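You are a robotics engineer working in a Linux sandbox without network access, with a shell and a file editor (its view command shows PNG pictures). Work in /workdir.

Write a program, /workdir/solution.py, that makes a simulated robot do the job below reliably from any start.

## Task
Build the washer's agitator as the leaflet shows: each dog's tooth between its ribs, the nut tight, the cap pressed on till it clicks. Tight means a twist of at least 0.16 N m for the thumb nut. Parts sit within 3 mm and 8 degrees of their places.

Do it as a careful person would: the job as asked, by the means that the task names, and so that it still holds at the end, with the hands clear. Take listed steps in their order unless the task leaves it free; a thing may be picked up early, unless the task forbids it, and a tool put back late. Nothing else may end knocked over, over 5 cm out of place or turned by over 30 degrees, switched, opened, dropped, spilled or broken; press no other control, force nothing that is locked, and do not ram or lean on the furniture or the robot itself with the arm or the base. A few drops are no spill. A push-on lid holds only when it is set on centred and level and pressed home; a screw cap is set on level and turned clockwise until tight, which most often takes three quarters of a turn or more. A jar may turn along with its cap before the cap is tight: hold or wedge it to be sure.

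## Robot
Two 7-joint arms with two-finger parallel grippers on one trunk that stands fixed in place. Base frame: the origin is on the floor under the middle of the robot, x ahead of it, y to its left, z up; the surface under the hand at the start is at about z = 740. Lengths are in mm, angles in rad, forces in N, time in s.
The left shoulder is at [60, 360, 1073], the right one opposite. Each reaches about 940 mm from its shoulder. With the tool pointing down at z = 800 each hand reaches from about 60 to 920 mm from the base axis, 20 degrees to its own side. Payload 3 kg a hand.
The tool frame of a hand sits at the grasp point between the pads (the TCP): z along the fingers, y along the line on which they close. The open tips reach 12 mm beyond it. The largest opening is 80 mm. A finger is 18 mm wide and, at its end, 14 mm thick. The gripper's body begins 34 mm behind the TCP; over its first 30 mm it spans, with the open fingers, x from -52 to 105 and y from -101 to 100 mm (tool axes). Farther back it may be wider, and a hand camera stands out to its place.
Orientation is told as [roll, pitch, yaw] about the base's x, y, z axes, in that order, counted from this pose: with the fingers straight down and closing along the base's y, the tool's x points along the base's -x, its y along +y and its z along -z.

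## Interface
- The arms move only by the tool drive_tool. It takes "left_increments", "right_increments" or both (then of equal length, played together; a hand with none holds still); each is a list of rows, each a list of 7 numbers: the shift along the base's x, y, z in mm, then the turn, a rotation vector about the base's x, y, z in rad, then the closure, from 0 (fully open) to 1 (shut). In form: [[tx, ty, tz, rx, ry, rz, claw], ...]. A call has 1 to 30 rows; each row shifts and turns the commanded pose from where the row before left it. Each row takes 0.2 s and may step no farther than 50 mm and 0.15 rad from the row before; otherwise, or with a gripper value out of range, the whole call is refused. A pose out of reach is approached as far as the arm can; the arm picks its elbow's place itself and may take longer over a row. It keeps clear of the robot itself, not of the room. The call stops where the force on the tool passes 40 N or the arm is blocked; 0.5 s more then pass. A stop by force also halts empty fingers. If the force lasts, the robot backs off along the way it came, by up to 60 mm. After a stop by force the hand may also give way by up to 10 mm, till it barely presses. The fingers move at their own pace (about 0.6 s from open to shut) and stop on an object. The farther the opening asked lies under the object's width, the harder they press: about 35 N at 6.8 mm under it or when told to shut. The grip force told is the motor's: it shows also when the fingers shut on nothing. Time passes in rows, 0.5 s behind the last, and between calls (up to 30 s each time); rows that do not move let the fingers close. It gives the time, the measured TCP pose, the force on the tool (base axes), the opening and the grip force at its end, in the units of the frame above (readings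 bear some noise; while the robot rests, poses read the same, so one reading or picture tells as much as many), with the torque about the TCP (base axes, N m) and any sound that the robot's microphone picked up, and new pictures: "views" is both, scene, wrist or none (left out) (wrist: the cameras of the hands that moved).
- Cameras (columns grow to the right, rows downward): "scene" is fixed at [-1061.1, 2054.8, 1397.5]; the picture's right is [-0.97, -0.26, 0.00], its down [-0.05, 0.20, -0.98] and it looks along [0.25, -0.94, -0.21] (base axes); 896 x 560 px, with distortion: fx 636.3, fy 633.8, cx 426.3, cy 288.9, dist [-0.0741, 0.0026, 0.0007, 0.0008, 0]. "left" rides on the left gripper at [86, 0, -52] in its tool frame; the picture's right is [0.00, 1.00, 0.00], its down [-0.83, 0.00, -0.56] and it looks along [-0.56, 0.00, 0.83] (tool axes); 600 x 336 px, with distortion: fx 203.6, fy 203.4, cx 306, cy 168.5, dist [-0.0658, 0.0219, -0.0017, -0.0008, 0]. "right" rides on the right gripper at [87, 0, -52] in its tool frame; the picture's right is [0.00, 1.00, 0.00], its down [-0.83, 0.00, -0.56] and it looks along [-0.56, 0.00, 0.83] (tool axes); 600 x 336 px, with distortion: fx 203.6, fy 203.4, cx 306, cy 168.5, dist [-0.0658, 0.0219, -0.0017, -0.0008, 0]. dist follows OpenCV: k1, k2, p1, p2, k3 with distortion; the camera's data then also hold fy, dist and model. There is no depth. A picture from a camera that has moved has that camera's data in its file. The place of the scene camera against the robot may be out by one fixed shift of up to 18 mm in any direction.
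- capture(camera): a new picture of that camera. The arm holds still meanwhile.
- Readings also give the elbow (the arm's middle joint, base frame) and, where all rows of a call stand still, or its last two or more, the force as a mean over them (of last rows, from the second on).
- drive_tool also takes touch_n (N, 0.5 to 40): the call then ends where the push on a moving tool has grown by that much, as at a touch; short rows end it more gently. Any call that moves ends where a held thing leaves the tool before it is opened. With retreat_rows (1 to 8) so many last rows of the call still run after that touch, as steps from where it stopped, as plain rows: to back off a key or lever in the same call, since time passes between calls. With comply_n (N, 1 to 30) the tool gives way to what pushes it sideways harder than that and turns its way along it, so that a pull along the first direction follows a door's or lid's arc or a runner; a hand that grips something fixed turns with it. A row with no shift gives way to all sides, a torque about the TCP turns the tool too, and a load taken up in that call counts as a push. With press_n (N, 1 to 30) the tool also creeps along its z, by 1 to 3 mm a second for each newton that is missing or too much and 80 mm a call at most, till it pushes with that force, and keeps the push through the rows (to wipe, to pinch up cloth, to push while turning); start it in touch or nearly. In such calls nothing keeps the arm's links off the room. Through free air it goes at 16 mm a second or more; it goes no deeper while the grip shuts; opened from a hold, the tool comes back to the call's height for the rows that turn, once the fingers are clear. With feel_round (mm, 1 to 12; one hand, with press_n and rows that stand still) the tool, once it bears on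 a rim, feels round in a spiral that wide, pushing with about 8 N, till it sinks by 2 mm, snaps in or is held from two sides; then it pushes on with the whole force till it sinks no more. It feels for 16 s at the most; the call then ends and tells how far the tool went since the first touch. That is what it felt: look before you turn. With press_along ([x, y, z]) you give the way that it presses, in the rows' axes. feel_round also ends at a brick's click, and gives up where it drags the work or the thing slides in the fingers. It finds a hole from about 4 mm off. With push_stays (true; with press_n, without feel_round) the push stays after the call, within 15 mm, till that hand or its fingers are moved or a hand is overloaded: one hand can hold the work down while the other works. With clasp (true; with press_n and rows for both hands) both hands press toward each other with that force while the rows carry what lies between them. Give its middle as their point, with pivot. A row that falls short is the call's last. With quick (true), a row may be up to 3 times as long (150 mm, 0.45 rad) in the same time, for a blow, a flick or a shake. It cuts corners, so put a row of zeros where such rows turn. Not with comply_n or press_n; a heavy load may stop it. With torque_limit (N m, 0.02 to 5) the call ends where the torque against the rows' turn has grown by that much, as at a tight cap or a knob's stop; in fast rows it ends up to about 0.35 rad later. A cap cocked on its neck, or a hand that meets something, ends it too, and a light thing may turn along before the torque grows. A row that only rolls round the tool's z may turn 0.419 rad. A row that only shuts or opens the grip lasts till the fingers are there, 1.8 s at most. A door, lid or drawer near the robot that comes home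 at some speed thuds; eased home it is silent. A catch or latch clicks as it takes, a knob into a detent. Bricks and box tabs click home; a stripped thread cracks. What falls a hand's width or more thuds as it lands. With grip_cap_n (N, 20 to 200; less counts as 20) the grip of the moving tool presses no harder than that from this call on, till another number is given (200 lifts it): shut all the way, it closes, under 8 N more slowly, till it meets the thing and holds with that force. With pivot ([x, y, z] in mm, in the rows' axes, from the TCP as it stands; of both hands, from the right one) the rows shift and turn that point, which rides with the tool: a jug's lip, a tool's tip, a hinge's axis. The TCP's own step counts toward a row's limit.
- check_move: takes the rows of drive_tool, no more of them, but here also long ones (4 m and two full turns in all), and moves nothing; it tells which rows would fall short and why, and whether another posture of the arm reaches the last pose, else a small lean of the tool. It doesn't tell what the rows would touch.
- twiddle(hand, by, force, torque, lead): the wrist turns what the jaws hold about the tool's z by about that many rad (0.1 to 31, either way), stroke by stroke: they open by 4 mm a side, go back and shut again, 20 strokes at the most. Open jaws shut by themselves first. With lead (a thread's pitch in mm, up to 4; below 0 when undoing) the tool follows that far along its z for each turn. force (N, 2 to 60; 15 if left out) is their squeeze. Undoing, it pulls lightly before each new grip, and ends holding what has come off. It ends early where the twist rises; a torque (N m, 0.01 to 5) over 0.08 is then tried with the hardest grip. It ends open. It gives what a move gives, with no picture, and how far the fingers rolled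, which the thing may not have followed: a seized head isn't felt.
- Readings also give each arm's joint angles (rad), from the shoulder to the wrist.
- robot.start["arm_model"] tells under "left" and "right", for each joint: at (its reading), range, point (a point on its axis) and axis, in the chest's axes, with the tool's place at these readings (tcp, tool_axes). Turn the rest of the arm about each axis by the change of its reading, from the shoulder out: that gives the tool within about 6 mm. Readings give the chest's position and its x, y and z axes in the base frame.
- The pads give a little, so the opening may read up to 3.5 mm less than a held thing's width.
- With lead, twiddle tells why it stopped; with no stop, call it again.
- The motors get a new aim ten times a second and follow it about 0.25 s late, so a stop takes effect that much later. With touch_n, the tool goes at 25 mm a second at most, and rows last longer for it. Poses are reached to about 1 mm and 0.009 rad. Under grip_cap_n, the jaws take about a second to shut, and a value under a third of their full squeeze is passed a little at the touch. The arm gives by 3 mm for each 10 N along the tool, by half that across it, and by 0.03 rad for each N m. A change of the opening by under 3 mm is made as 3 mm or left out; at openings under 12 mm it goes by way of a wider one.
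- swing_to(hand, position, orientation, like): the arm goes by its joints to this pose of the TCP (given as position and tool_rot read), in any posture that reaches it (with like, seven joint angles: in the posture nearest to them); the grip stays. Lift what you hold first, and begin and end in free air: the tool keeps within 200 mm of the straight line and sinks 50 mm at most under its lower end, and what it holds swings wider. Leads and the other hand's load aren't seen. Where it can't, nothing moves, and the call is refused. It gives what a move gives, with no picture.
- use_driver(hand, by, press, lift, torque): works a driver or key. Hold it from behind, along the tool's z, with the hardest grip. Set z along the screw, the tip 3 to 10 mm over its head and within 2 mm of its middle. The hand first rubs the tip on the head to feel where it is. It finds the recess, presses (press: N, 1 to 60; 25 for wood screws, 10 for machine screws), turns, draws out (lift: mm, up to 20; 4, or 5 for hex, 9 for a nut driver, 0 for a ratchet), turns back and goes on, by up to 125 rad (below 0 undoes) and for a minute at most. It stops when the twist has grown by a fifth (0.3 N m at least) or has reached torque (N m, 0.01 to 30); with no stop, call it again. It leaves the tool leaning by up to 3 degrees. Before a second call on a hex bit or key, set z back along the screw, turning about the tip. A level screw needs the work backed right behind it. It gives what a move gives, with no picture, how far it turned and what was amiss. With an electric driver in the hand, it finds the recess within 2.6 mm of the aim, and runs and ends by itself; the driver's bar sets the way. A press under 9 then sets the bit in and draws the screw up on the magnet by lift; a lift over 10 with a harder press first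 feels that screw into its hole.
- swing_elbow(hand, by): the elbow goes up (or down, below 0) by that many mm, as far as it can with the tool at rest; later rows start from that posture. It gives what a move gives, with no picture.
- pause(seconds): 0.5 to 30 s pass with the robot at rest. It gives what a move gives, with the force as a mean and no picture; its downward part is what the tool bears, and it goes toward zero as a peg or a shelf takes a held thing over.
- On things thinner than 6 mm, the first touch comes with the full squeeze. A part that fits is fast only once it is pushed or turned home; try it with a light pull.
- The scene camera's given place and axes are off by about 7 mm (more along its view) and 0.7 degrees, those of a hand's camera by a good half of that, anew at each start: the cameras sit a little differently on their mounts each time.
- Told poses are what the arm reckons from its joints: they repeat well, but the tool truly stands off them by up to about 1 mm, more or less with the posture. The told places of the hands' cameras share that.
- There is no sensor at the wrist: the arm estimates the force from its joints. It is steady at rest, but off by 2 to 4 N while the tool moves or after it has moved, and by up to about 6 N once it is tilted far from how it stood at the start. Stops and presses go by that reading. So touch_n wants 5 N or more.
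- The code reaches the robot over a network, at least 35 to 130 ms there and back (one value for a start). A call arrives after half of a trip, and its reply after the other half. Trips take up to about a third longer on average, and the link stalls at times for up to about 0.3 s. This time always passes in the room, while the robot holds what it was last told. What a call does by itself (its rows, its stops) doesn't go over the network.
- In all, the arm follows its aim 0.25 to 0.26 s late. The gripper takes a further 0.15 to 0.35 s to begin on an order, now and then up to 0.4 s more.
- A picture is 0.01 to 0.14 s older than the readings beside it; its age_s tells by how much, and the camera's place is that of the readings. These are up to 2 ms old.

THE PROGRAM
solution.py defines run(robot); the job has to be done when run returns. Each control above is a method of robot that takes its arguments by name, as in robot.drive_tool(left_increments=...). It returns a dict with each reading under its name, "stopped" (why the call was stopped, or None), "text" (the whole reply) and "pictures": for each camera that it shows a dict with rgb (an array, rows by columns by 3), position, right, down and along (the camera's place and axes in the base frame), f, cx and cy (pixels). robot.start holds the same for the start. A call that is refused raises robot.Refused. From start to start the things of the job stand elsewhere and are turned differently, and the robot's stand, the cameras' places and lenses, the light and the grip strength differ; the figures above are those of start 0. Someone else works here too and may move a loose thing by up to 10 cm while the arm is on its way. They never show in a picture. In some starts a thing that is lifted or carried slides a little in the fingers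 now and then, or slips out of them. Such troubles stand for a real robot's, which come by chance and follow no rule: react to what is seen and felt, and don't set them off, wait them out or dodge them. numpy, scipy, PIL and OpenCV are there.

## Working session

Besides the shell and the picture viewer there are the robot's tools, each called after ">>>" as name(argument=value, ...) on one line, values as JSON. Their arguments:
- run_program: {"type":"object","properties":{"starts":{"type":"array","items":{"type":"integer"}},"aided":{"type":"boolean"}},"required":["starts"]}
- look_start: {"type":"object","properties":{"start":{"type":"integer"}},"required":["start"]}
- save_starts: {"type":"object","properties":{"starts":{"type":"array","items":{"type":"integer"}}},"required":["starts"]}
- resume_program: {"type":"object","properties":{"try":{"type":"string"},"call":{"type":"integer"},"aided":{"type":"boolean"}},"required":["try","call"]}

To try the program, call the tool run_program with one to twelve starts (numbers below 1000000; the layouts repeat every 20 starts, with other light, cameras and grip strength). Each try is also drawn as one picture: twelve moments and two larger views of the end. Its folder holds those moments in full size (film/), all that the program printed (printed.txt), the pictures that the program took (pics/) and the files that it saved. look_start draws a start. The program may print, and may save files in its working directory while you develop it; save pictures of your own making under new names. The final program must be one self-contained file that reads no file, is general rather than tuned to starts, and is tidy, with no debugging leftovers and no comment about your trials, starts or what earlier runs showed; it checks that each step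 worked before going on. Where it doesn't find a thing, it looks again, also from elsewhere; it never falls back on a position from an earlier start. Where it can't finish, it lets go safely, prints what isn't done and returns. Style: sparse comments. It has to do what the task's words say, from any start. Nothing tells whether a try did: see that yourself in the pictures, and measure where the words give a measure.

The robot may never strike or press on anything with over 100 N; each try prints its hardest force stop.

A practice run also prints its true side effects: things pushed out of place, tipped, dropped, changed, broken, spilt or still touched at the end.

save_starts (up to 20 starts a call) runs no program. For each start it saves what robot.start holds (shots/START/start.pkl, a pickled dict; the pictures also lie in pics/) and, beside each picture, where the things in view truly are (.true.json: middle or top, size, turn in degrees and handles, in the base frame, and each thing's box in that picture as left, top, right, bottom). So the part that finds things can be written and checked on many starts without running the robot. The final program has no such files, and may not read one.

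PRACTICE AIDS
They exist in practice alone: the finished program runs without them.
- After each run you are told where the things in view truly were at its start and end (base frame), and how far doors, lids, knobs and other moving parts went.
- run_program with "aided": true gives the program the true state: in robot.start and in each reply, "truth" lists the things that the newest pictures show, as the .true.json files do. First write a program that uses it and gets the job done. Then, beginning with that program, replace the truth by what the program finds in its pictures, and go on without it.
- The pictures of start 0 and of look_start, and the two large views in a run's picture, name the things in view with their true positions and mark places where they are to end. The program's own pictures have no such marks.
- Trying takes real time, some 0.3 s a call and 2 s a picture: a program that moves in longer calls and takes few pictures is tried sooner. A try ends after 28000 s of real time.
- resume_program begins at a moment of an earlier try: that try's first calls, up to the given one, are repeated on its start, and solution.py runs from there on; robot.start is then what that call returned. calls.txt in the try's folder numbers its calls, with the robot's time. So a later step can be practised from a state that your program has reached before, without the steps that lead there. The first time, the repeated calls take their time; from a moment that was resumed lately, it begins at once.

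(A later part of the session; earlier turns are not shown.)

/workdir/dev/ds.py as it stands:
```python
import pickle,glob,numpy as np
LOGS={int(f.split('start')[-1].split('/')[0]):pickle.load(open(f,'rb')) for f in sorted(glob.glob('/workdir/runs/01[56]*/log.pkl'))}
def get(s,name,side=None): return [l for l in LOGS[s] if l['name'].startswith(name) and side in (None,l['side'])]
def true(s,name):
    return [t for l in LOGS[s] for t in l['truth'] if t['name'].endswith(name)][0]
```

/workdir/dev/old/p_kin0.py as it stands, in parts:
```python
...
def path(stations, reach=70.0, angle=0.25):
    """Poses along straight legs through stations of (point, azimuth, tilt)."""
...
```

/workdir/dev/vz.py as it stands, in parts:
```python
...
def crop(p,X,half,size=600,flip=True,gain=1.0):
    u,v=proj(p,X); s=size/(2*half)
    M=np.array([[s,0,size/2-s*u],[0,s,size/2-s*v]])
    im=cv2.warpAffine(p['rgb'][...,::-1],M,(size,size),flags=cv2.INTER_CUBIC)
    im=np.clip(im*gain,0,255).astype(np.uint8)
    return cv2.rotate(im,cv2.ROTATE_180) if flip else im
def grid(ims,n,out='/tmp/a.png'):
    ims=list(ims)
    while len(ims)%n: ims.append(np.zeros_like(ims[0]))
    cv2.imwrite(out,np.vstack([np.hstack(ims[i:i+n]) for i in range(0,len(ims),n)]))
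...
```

```bash
cd /workdir; cat dev/fit.py; cat dev/lib1.py dev/lib2.py; python3 -c "
import sys; sys.path.insert(0,'dev')
from ds import *
for s in LOGS: print(s,[(l['side'][0],l['name']) for l in LOGS[s]])
l=LOGS[0][0]; print({k:(v if k not in('rgb','truth') else '') for k,v in l.items()}); 
for t in l['truth']: print(t)
"
```

```text
import math, numpy as np, cv2
from scipy.spatial.transform import Rotation as Rot
from scipy.optimize import least_squares
from vz import load, grid
def rv(v): return cv2.Rodrigues(np.array(v,float))[0]
def rz(a): return rv([0,0,a])
class View:
    def __init__(s,pic):
        s.pic=pic; s.rgb=pic['rgb']
        s.img=cv2.GaussianBlur(np.sqrt(pic['rgb'].astype(np.float32)+6)*10,(0,0),0.6)
        M=np.array([pic['right'],pic['down'],pic['along']],float); u,_,v=np.linalg.svd(M); s.M0=u@v
        s.c0=np.array(pic['position'],float); s.set(np.zeros(6))
    def set(s,e):
        s.c=s.c0+s.M0.T@e[:3]; s.M=rv(e[3:]).T@s.M0; return s
    def proj(s,X):
        p=s.pic; c=(np.asarray(X,float)-s.c)@s.M.T
        z=np.maximum(c[...,2],1e-3); x,y=np.clip(c[...,0]/z,-3,3),np.clip(c[...,1]/z,-3,3)
        k1,k2,p1,p2,k3=p['dist']; r2=x*x+y*y; k=1+k1*r2+k2*r2*r2+k3*r2**3
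        return np.stack([p['f']*(x*k+2*p1*x*y+p2*(r2+2*x*x))+p['cx'],p['fy']*(y*k+p1*(r2+2*y*y)+2*p2*x*y)+p['cy']],-1)
    def ray(s,uv):
        p=s.pic; K=np.array([[p['f'],0,p['cx']],[0,p['fy'],p['cy']],[0,0,1]])
        xy=cv2.undistortPointsIter(np.array(uv,float).reshape(-1,1,2),K,np.array(p['dist'],float),None,None,(3,30,1e-6))[:,0]
        return np.c_[xy,np.ones(len(xy))]@s.M
    def onz(s,uv,z):
        d=s.ray(uv); return s.c+d*((z-s.c[2])/d[:,2:])
    def search(s,P,T,reach):
        a=s.proj(P); t=s.proj(P+T*0.05)-a; t/=np.linalg.norm(t,axis=1,keepdims=True)+1e-12
        n=np.c_[-t[:,1],t[:,0]]; o=np.arange(-reach-1,reach+1.01,0.5)
        prof=0
        for k in (-1,0,1):
            q=(a[:,None]+n[:,None]*o[None,:,None]+k*t[:,None]).astype(np.float32)
            prof=prof+cv2.remap(s.img,q[...,0],q[...,1],cv2.INTER_CUBIC,borderMode=cv2.BORDER_REPLICATE)/3
        g=np.linalg.norm(prof[:,2:]-prof[:,:-2],axis=2); o=o[1:-1]
        peak=(g[:,1:-1]>=g[:,:-2])&(g[:,1:-1]>=g[:,2:])
        sc=np.where(peak,g[:,1:-1]*np.exp(-0.5*(o[1:-1]/reach)**2*1.5),0); j=sc.argmax(1)+1; i=np.arange(len(j))
        l,m,r=g[i,j-1],g[i,j],g[i,j+1]
        off=o[j]+0.25*(l-r)/np.minimum(l-2*m+r,-1e-6)
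        h,w=s.img.shape[:2]
        ok=(sc.max(1)>0)&(a[:,0]>2)&(a[:,0]<w-3)&(a[:,1]>2)&(a[:,1]<h-3)
        return a+n*np.where(ok,off,0)[:,None],n,np.where(ok,np.clip((m-2.5)/6,0,1),0)
def circle(r,z,n=48,c=(0,0)):
    a=np.arange(n)*2*np.pi/n
    return np.c_[c[0]+r*np.cos(a),c[1]+r*np.sin(a),np.full(n,z)],np.c_[-np.sin(a),np.cos(a),np.zeros(n)]
def seg(a,b,n=6):
    a,b=np.array(a,float),np.array(b,float); t=(np.arange(n)+1)/(n+1)
    return a+t[:,None]*(b-a),np.tile((b-a)/np.linalg.norm(b-a),(n,1))
def limbs(r,z0,z1,eye,n=6,c=(0,0)):
    d=eye[:2]-c; a=math.atan2(d[1],d[0]); b=math.acos(min(0.999,abs(r)/np.linalg.norm(d)))
    return join([seg([c[0]+r*math.cos(a+s*b),c[1]+r*math.sin(a+s*b),z0],[c[0]+r*math.cos(a+s*b),c[1]+r*math.sin(a+s*b),z1],n) for s in (-1,1)])
def join(l): return np.vstack([a for a,b in l]),np.vstack([b for a,b in l])
def hidden(P,eye,solids):
    h=np.zeros(len(P),bool); d=eye-P
    for x,y,r,z0,z1 in solids:
        dz=np.where(abs(d[:,2])<1e-6,1e-6,d[:,2]); ta,tb=(z0+.15-P[:,2])/dz,(z1-.15-P[:,2])/dz
        lo,hi=np.clip(np.minimum(ta,tb),0,1),np.clip(np.maximum(ta,tb),0,1)
        q=P[:,:2]-(x,y); t=np.clip(-(q*d[:,:2]).sum(1)/(d[:,:2]**2).sum(1),lo,hi)
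        h|=(hi>lo)&(np.linalg.norm(q+t[:,None]*d[:,:2],axis=1)<r-.15)
    return h
def solve(views,model,x0,free,reaches=(8,5,3,2,2,1.5),prior=None,verbose=True):
    """model(view_index,view,x)-> P,T,visible ; x dict"""
    x=dict(x0)
    for reach in reaches:
        ass=[]
        for i,v in enumerate(views):
            P,T,vis=model(i,v,x); q,n,w=v.search(P,T,reach); ass.append((q,n,w*vis))
        def res(y):
            xx=dict(x,**dict(zip(free,y))); out=[]
            for i,v in enumerate(views):
                P,T,vis=model(i,v,xx); q,n,w=ass[i]; out.append(((v.proj(P)-q)*n).sum(1)*w)
            if prior: out.append(prior(xx))
            return np.concatenate(out)
        r=least_squares(res,[x[k] for k in free],loss='cauchy',f_scale=max(0.3,reach/5),max_nfev=15)
        x.update(zip(free,r.x))
    if verbose:
        f=r.fun[r.fun!=0]; print('med',np.median(abs(f)).round(3),len(f),{k:round(float(x[k]),4 if abs(x[k])<0.1 else 2) for k in free})
    return x
def overlay(v,P,vis=None,size=600,half=None,gain=1.2,flip=True):
    uv=v.proj(P); uv=uv if vis is None else uv[vis>0]
    c=(uv.max(0)+uv.min(0))/2; half=half or (uv.max(0)-uv.min(0)).max()/2+6; s=size/2/half
    im=cv2.warpAffine(v.rgb[...,::-1],np.array([[s,0,size/2-s*c[0]],[0,s,size/2-s*c[1]]]),(size,size),flags=cv2.INTER_CUBIC)
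    im=np.clip(im*gain,0,255).astype(np.uint8)
    for a in (uv-c)*s+size/2: cv2.circle(im,(int(a[0]*16),int(a[1]*16)),20,(0,255,0),-1,cv2.LINE_AA,4)
    return cv2.rotate(im,cv2.ROTATE_180) if flip else im
import math, pickle
import numpy as np
from scipy.spatial.transform import Rotation as Rot
D=math.radians
R0 = np.diag([-1.0, 1.0, -1.0])
def rot(roll=0.0, pitch=0.0, yaw=0.0):
    return Rot.from_euler('xyz', [roll, pitch, yaw]).as_matrix() @ R0
def ex(a): return np.array([math.cos(a),math.sin(a),0])
UP=np.array([0,0,1.])
class Arm:
    def __init__(s, robot, side):
        s.robot, s.side = robot, side
        s.read(robot.start); s.cp,s.cR=s.p,s.R
        s.claw = 1 - s.gap/80 if s.gap < 79 else 0.0
        if s.r[side+'_grip_force']>5: s.claw=1.0
    def read(s, r):
        s.r = r
        s.p = np.array(r[s.side+'_position'], float)
        s.R = rot(*r[s.side+'_tool_rot'])
        s.gap = r[s.side+'_finger_gap']
        s.F = np.array(r[s.side+'_wrist_force'])
        return r
    def pr(s,t=''):
        r=s.r; k=s.side
        print(t,'t',r['time_s'],'p',s.p,'cmd',s.cp.round(1),'rot',r[k+'_tool_rot'],'gap',s.gap,r[k+'_grip_force'],'F',s.F,r[k+'_ft_torque'],r['stopped'],[l for l in r['text'].split('\n') if not l.startswith(('left','right','chest','time'))])
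    def rows(s, rows, **kw):
        r = s.robot.drive_tool(**{s.side+'_increments': [[float(v) for v in x] for x in rows]}, **kw)
        s.read(r)
        for x in rows: s.cp=s.cp+x[:3]; s.cR=Rot.from_rotvec(x[3:6]).as_matrix()@s.cR
        if r['stopped'] or 'press_n' in kw: s.cp,s.cR=s.p,s.R
        return r
    def go(s, p=None, R=None, gap=None, step=45, astep=0.14, hold=0, **kw):
        p = s.cp if p is None else np.array(p, float)
        R = s.cR if R is None else R
        if gap is not None: s.claw = 1-gap/80
        d = p - s.cp
        w = Rot.from_matrix(R @ s.cR.T).as_rotvec()
        n = max(1, int(math.ceil(max(np.linalg.norm(d)/step, np.linalg.norm(w)/astep))))
        rows = [[*(d/n), *(w/n), s.claw]]*n + [[0]*6+[s.claw]]*hold
        while len(rows) > 30:
            r=s.rows(rows[:30], **kw); rows = rows[30:]
            if r['stopped']: return r
        return s.rows(rows, **kw)
    def swing(s,p,yaw0,yaw1,th0,th1,gap=None):
        n=int(abs(yaw1-yaw0)/1.5)+1; p0=s.cp
        for i in range(1,n+1): s.go(p0+(np.array(p)-p0)*i/n, rot(0,th0+(th1-th0)*i/n,yaw0+(yaw1-yaw0)*i/n),gap)
    def snap(s, name=None):
        r = s.robot.capture(camera=s.side)
        pic = r['pictures'][s.side]
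        if name:
            pickle.dump(dict(pic, tcp=s.p, R=s.R, gap=s.gap, truth=r.get('truth')), open(name+'.pkl','wb'))
        return pic
    def cam_at(s, c, R, **kw):
        return s.go(np.array(c) - R @ np.array([86.5,0,-52]), R, **kw)
def plan(A, options):
    best=None
    for k,st in enumerate(options):
        q=A.ch.postures(st[0][0],lean(*st[0][1:]))
        if not len(q): continue
        e=A.ch.follow(q,path(st))[1]; i=e.argmax()
        if best is None or e[i]>best[0]: best=(e[i],k,q[i])
    print('plan',best)
    st=options[best[1]]
    t=A.r['time_s']
    r=A.robot.swing_to(hand=A.side,position=[float(v) for v in st[0][0]],orientation=[0,float(st[0][2]),float(wrap(st[0][1]))],like=[float(v) for v in best[2]])
    A.read(r); A.cp,A.cR=st[0][0],lean(*st[0][1:]); A.pr('swing'); print(r[A.side+'_joint angles'], r['time_s']-t)
    return st
def leg(A,a,b,**kw):
    n=int(abs(b[1]-a[1])/2)+1
    for i in range(1,n+1): A.go(a[0]+(b[0]-a[0])*i/n,lean(a[1]+(b[1]-a[1])*i/n,a[2]+(b[2]-a[2])*i/n),**kw)
def off(az,u,h=2.5): return heading(az)*h+UP*u
def mk(robot):
    L, Rr = Arm(robot,'left'), Arm(robot,'right')
    for A in (L,Rr): A.ch=Chain(robot.start['arm_model'][A.side] if 'arm_model' in robot.start else AM[A.side],np.array([0,0,1073.]))
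    return L,Rr
0 [('l', 'wide'), ('r', 'wide'), ('l', 'base0'), ('l', 'base1'), ('l', 'base2'), ('l', 'base3'), ('l', 'base5'), ('l', 'base6'), ('l', 'base7'), ('l', 'base8'), ('l', 'tray'), ('l', 'tray2'), ('l', 'ring'), ('l', 'cam'), ('l', 'dog'), ('l', 'dog'), ('l', 'dog'), ('l', 'dog'), ('r', 'base0'), ('r', 'base1'), ('r', 'base2'), ('r', 'base3'), ('r', 'base4'), ('r', 'base6'), ('r', 'base7'), ('r', 'base8'), ('r', 'tray'), ('r', 'tray2'), ('r', 'auger'), ('r', 'cap'), ('r', 'bearing'), ('r', 'nut')]
16 [('l', 'wide'), ('r', 'wide'), ('l', 'base0'), ('l', 'base1'), ('l', 'base2'), ('l', 'base3'), ('l', 'base4'), ('l', 'base5'), ('l', 'base6'), ('l', 'base7'), ('l', 'base8'), ('l', 'tray'), ('l', 'tray2'), ('l', 'ring'), ('l', 'cam'), ('l', 'dog'), ('l', 'dog'), ('l', 'dog'), ('l', 'dog'), ('r', 'base0'), ('r', 'base1'), ('r', 'base2'), ('r', 'base3'), ('r', 'base4'), ('r', 'base6'), ('r', 'base7'), ('r', 'base8'), ('r', 'tray'), ('r', 'tray2'), ('r', 'auger'), ('r', 'bearing'), ('r', 'cap')]
10 [('l', 'wide'), ('r', 'wide'), ('l', 'base0'), ('l', 'base1'), ('l', 'base2'), ('l', 'base3'), ('l', 'base5'), ('l', 'base6'), ('l', 'base7'), ('l', 'base8'), ('l', 'tray'), ('l', 'tray2'), ('l', 'ring'), ('l', 'cam'), ('l', 'dog'), ('l', 'dog'), ('l', 'dog'), ('l', 'dog'), ('r', 'base0'), ('r', 'base1'), ('r', 'base2'), ('r', 'base3'), ('r', 'base4'), ('r', 'base5'), ('r', 'base6'), ('r', 'base7'), ('r', 'base8'), ('r', 'tray'), ('r', 'tray2'), ('r', 'auger'), ('r', 'nut'), ('r', 'bearing')]
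13 [('l', 'wide'), ('r', 'wide'), ('l', 'base0'), ('l', 'base1'), ('l', 'base2'), ('l', 'base3'), ('l', 'base5'), ('l', 'base6'), ('l', 'base7'), ('l', 'base8'), ('l', 'tray'), ('l', 'tray2'), ('l', 'ring'), ('l', 'cam'), ('l', 'dog'), ('l', 'dog'), ('l', 'dog'), ('l', 'dog'), ('r', 'base0'), ('r', 'base1'), ('r', 'base2'), ('r', 'base3'), ('r', 'base4'), ('r', 'base5'), ('r', 'base6'), ('r', 'base7'), ('r', 'base8'), ('r', 'tray'), ('r', 'tray2'), ('r', 'auger'), ('r', 'nut'), ('r', 'cap'), ('r', 'bearing')]
3 [('l', 'wide'), ('r', 'wide'), ('l', 'base1'), ('l', 'base2'), ('l', 'base3'), ('l', 'base5'), ('l', 'base6'), ('l', 'base7'), ('l', 'base8'), ('l', 'tray'), ('l', 'tray2'), ('l', 'ring'), ('l', 'cam'), ('l', 'dog'), ('l', 'dog'), ('l', 'dog'), ('l', 'dog'), ('r', 'base1'), ('r', 'base2'), ('r', 'base3'), ('r', 'base4'), ('r', 'base6'), ('r', 'base7'), ('r', 'base8'), ('r', 'tray'), ('r', 'tray2'), ('r', 'auger'), ('r', 'bearing'), ('r', 'nut'), ('r', 'cap')]
6 [('l', 'wide'), ('r', 'wide'), ('l', 'base0'), ('l', 'base1'), ('l', 'base2'), ('l', 'base3'), ('l', 'base5'), ('l', 'base6'), ('l', 'base7'), ('l', 'base8'), ('l', 'tray'), ('l', 'tray2'), ('l', 'ring'), ('l', 'cam'), ('l', 'dog'), ('l', 'dog'), ('l', 'dog'), ('l', 'dog'), ('r', 'base2'), ('r', 'base3'), ('r', 'base4'), ('r', 'base6'), ('r', 'base7'), ('r', 'base8'), ('r', 'tray'), ('r', 'tray2'), ('r', 'auger'), ('r', 'bearing'), ('r', 'nut'), ('r', 'cap')]
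8 [('l', 'wide'), ('r', 'wide'), ('l', 'base0'), ('l', 'base1'), ('l', 'base2'), ('l', 'base3'), ('l', 'base5'), ('l', 'base6'), ('l', 'base7'), ('l', 'base8'), ('l', 'tray'), ('l', 'tray2'), ('l', 'ring'), ('l', 'cam'), ('l', 'dog'), ('l', 'dog'), ('l', 'dog'), ('l', 'dog'), ('r', 'base0'), ('r', 'base1'), ('r', 'base2'), ('r', 'base3'), ('r', 'base4'), ('r', 'base5'), ('r', 'base6'), ('r', 'base7'), ('r', 'base8'), ('r', 'tray'), ('r', 'tray2'), ('r', 'auger'), ('r', 'bearing'), ('r', 'nut'), ('r', 'cap')]
{'position': array([ 521. ,  120.9, 1210.3]), 'right': array([ 0.002 ,  1.    , -0.0034]), 'down': array([ 1.    , -0.0021,  0.0017]), 'along': array([ 0.0017, -0.0034, -1.    ]), 'f': 203.6, 'cx': 306.0, 'cy': 168.5, 'fy': 203.4, 'dist': array([-0.0658,  0.0219, -0.0017, -0.0008,  0.    ]), 'model': 'radial', 'age_s': 0.053, 'rgb': '', 'name': 'wide', 'side': 'left', 'tcp': array([ 563. ,  119.7, 1118.7]), 'R': array([[-0.82813815,  0.00219742, -0.56051974],
       [ 0.00414073,  0.99998901, -0.00219742],
       [ 0.56050875, -0.00414073, -0.82813815]]), 'gap': 80.0, 'truth': '', 'q': array([0.19 , 0.396, 0.216, 1.391, 0.155, 1.909, 0.421])}
{'name': 'agitator base', 'centre': [448.0, 19.0, 841.0], 'size': [200.0, 200.0, 203.0], 'yaw': 100.0, 'tilt': 0, 'foot_top_z': [740.0, 943.0]}
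{'name': 'thrust ring', 'centre': [583.0, 252.0, 748.0], 'size': [48.0, 48.0, 9.0], 'yaw': -98.0, 'tilt': 0, 'foot_top_z': [744.0, 753.0]}
{'name': 'ratchet cam', 'centre': [589.0, 357.0, 753.0], 'size': [82.0, 82.0, 18.0], 'yaw': -98.0, 'tilt': 0, 'foot_top_z': [744.0, 762.0], 'handles': [[589.0, 357.0, 756.0]]}
{'name': 'ratchet dog', 'centre': [424.0, 367.0, 753.0], 'size': [13.0, 25.0, 18.0], 'yaw': -88.0, 'tilt': 0, 'foot_top_z': [744.0, 762.0]}
{'name': 'ratchet dog', 'centre': [413.0, 291.0, 753.0], 'size': [13.0, 25.0, 18.0], 'yaw': -113.0, 'tilt': 0, 'foot_top_z': [744.0, 762.0]}
{'name': 'ratchet dog', 'centre': [493.0, 355.0, 753.0], 'size': [13.0, 25.0, 18.0], 'yaw': -106.0, 'tilt': 0, 'foot_top_z': [744.0, 762.0]}
{'name': 'ratchet dog', 'centre': [482.0, 284.0, 753.0], 'size': [13.0, 25.0, 18.0], 'yaw': -78.0, 'tilt': 0, 'foot_top_z': [744.0, 762.0]}
{'name': 'spiral auger', 'centre': [581.0, -317.0, 796.0], 'size': [128.0, 128.0, 105.0], 'yaw': -89.0, 'tilt': 0, 'foot_top_z': [744.0, 849.0], 'handles': [[581.0, -317.0, 827.0]]}
{'name': 'bronze bearing', 'centre': [444.0, -244.0, 748.0], 'size': [32.0, 32.0, 8.0], 'yaw': -89.0, 'tilt': 0, 'foot_top_z': [744.0, 752.0]}
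{'name': 'thumb nut', 'centre': [420.0, -312.0, 751.0], 'size': [31.0, 31.0, 15.0], 'yaw': -89.0, 'tilt': 0, 'foot_top_z': [744.0, 759.0]}
{'name': 'agitator cap', 'centre': [452.0, -387.0, 767.0], 'size': [57.0, 57.0, 46.0], 'yaw': -89.0, 'tilt': 0, 'foot_top_z': [744.0, 790.0]}
{'name': 'blue auger tray', 'centre': [521.0, -318.0, 746.0], 'size': [250.0, 310.0, 12.0], 'yaw': -89.0, 'tilt': 0, 'foot_top_z': [740.0, 752.0]}
{'name': 'agitator leaflet', 'centre': [843.0, -16.0, 873.0], 'size': [420.0, 193.0, 265.0], 'yaw': -75.0, 'tilt': 0, 'foot_top_z': [740.0, 1005.0]}
{'name': 'blue ratchet tray', 'centre': [508.0, 323.0, 746.0], 'size': [250.0, 310.0, 12.0], 'yaw': -98.0, 'tilt': 0, 'foot_top_z': [740.0, 752.0]}
```

View /workdir/start0/pics/000_scene.png

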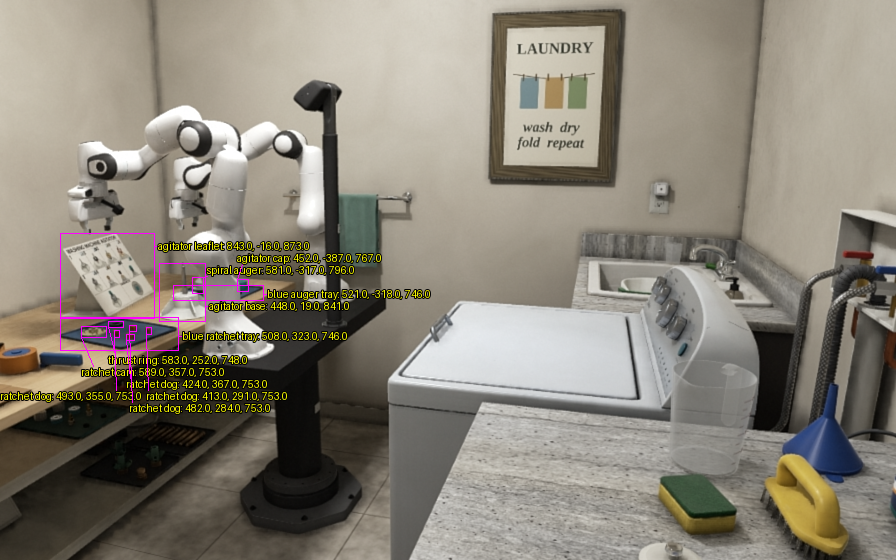

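```bash
cd /workdir/dev; python3 -c "
from ds import *; from vz import *
ims=[]
for s in (0,16,10):
    for n,side in (('wide','left'),('wide','right'),('tray','left')):
        ims.append(cv2.rotate(get(s,n,side)[0]['rgb'][...,::-1],cv2.ROTATE_180))
for s in (13,3,6):
    for n,side in (('wide','left'),('tray','right'),('tray','left')):
        ims.append(cv2.rotate(get(s,n,side)[0]['rgb'][...,::-1],cv2.ROTATE_180))
grid(ims,3)
"
```

```text
(no output)
```

View /tmp/a.png

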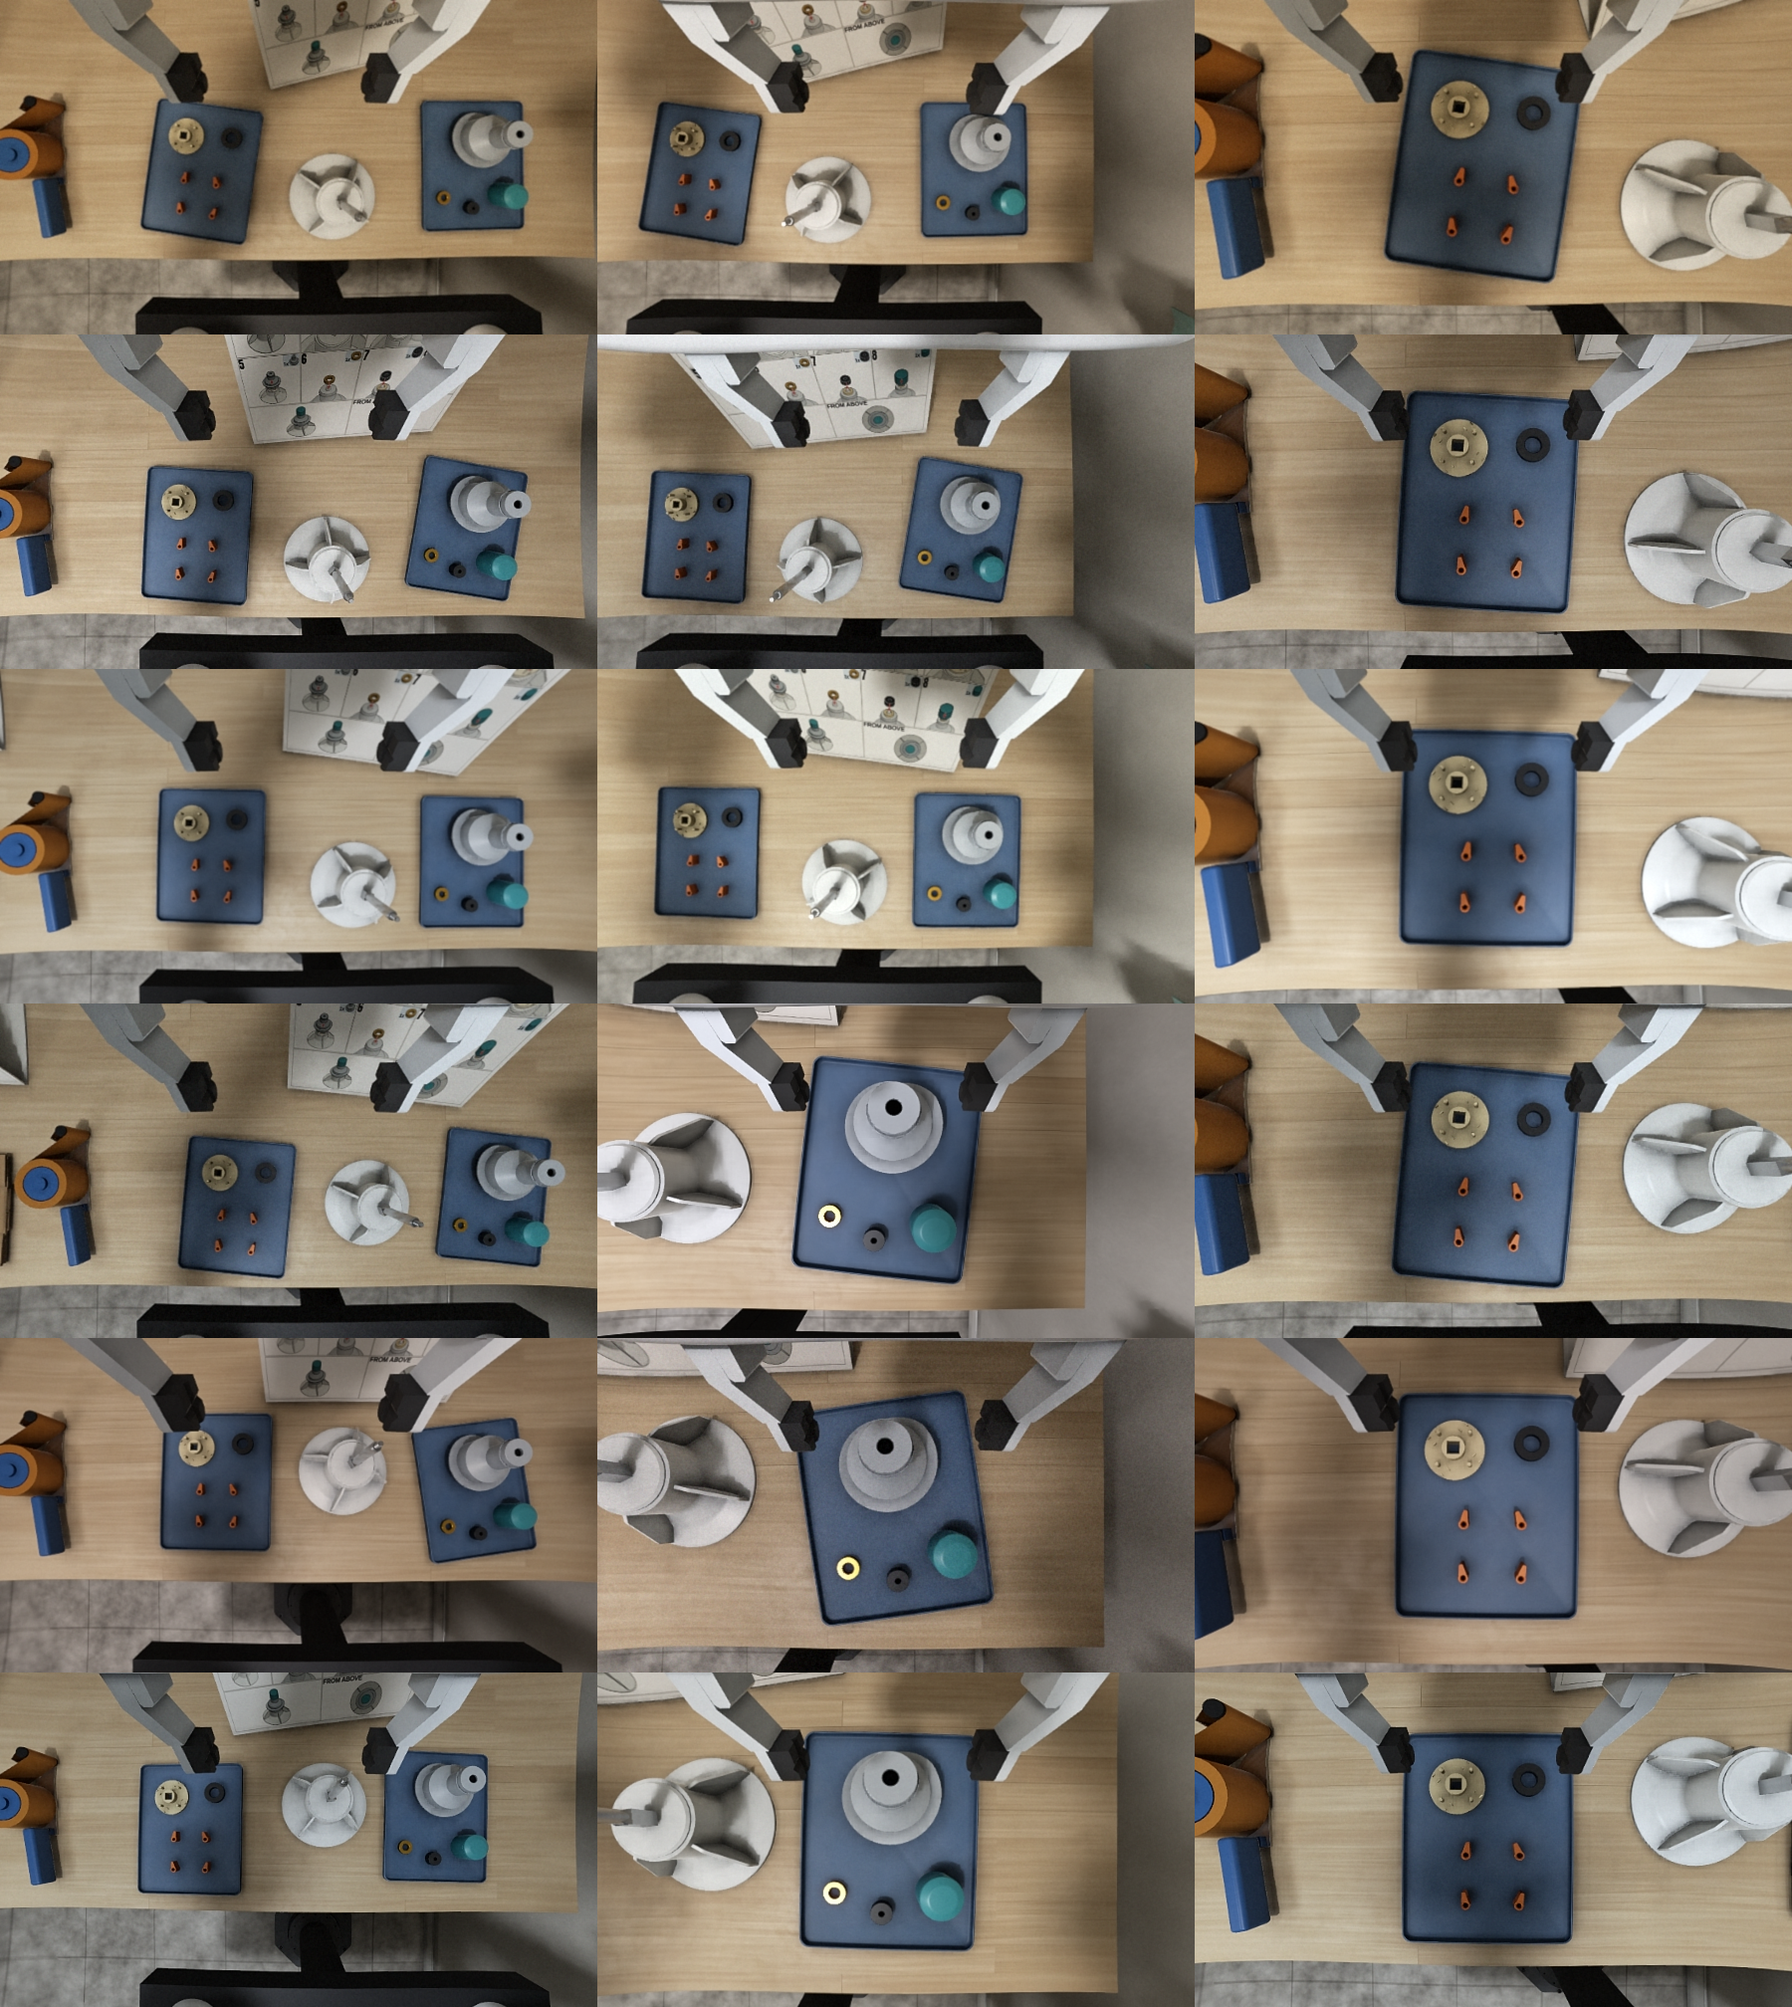

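```bash
cd /workdir/dev; python3 -c "
from ds import *; from vz import *
ims=[]
for s in (0,13,3,6):
    for n,half in (('auger',130),('cap',75),('nut',36),('bearing',36)):
        l=get(s,n)[0]; t=true(s,n); ims.append(crop(l,t['centre'],half,450,gain=1.3))
grid(ims,4)
"
```

```text
(no output)
```

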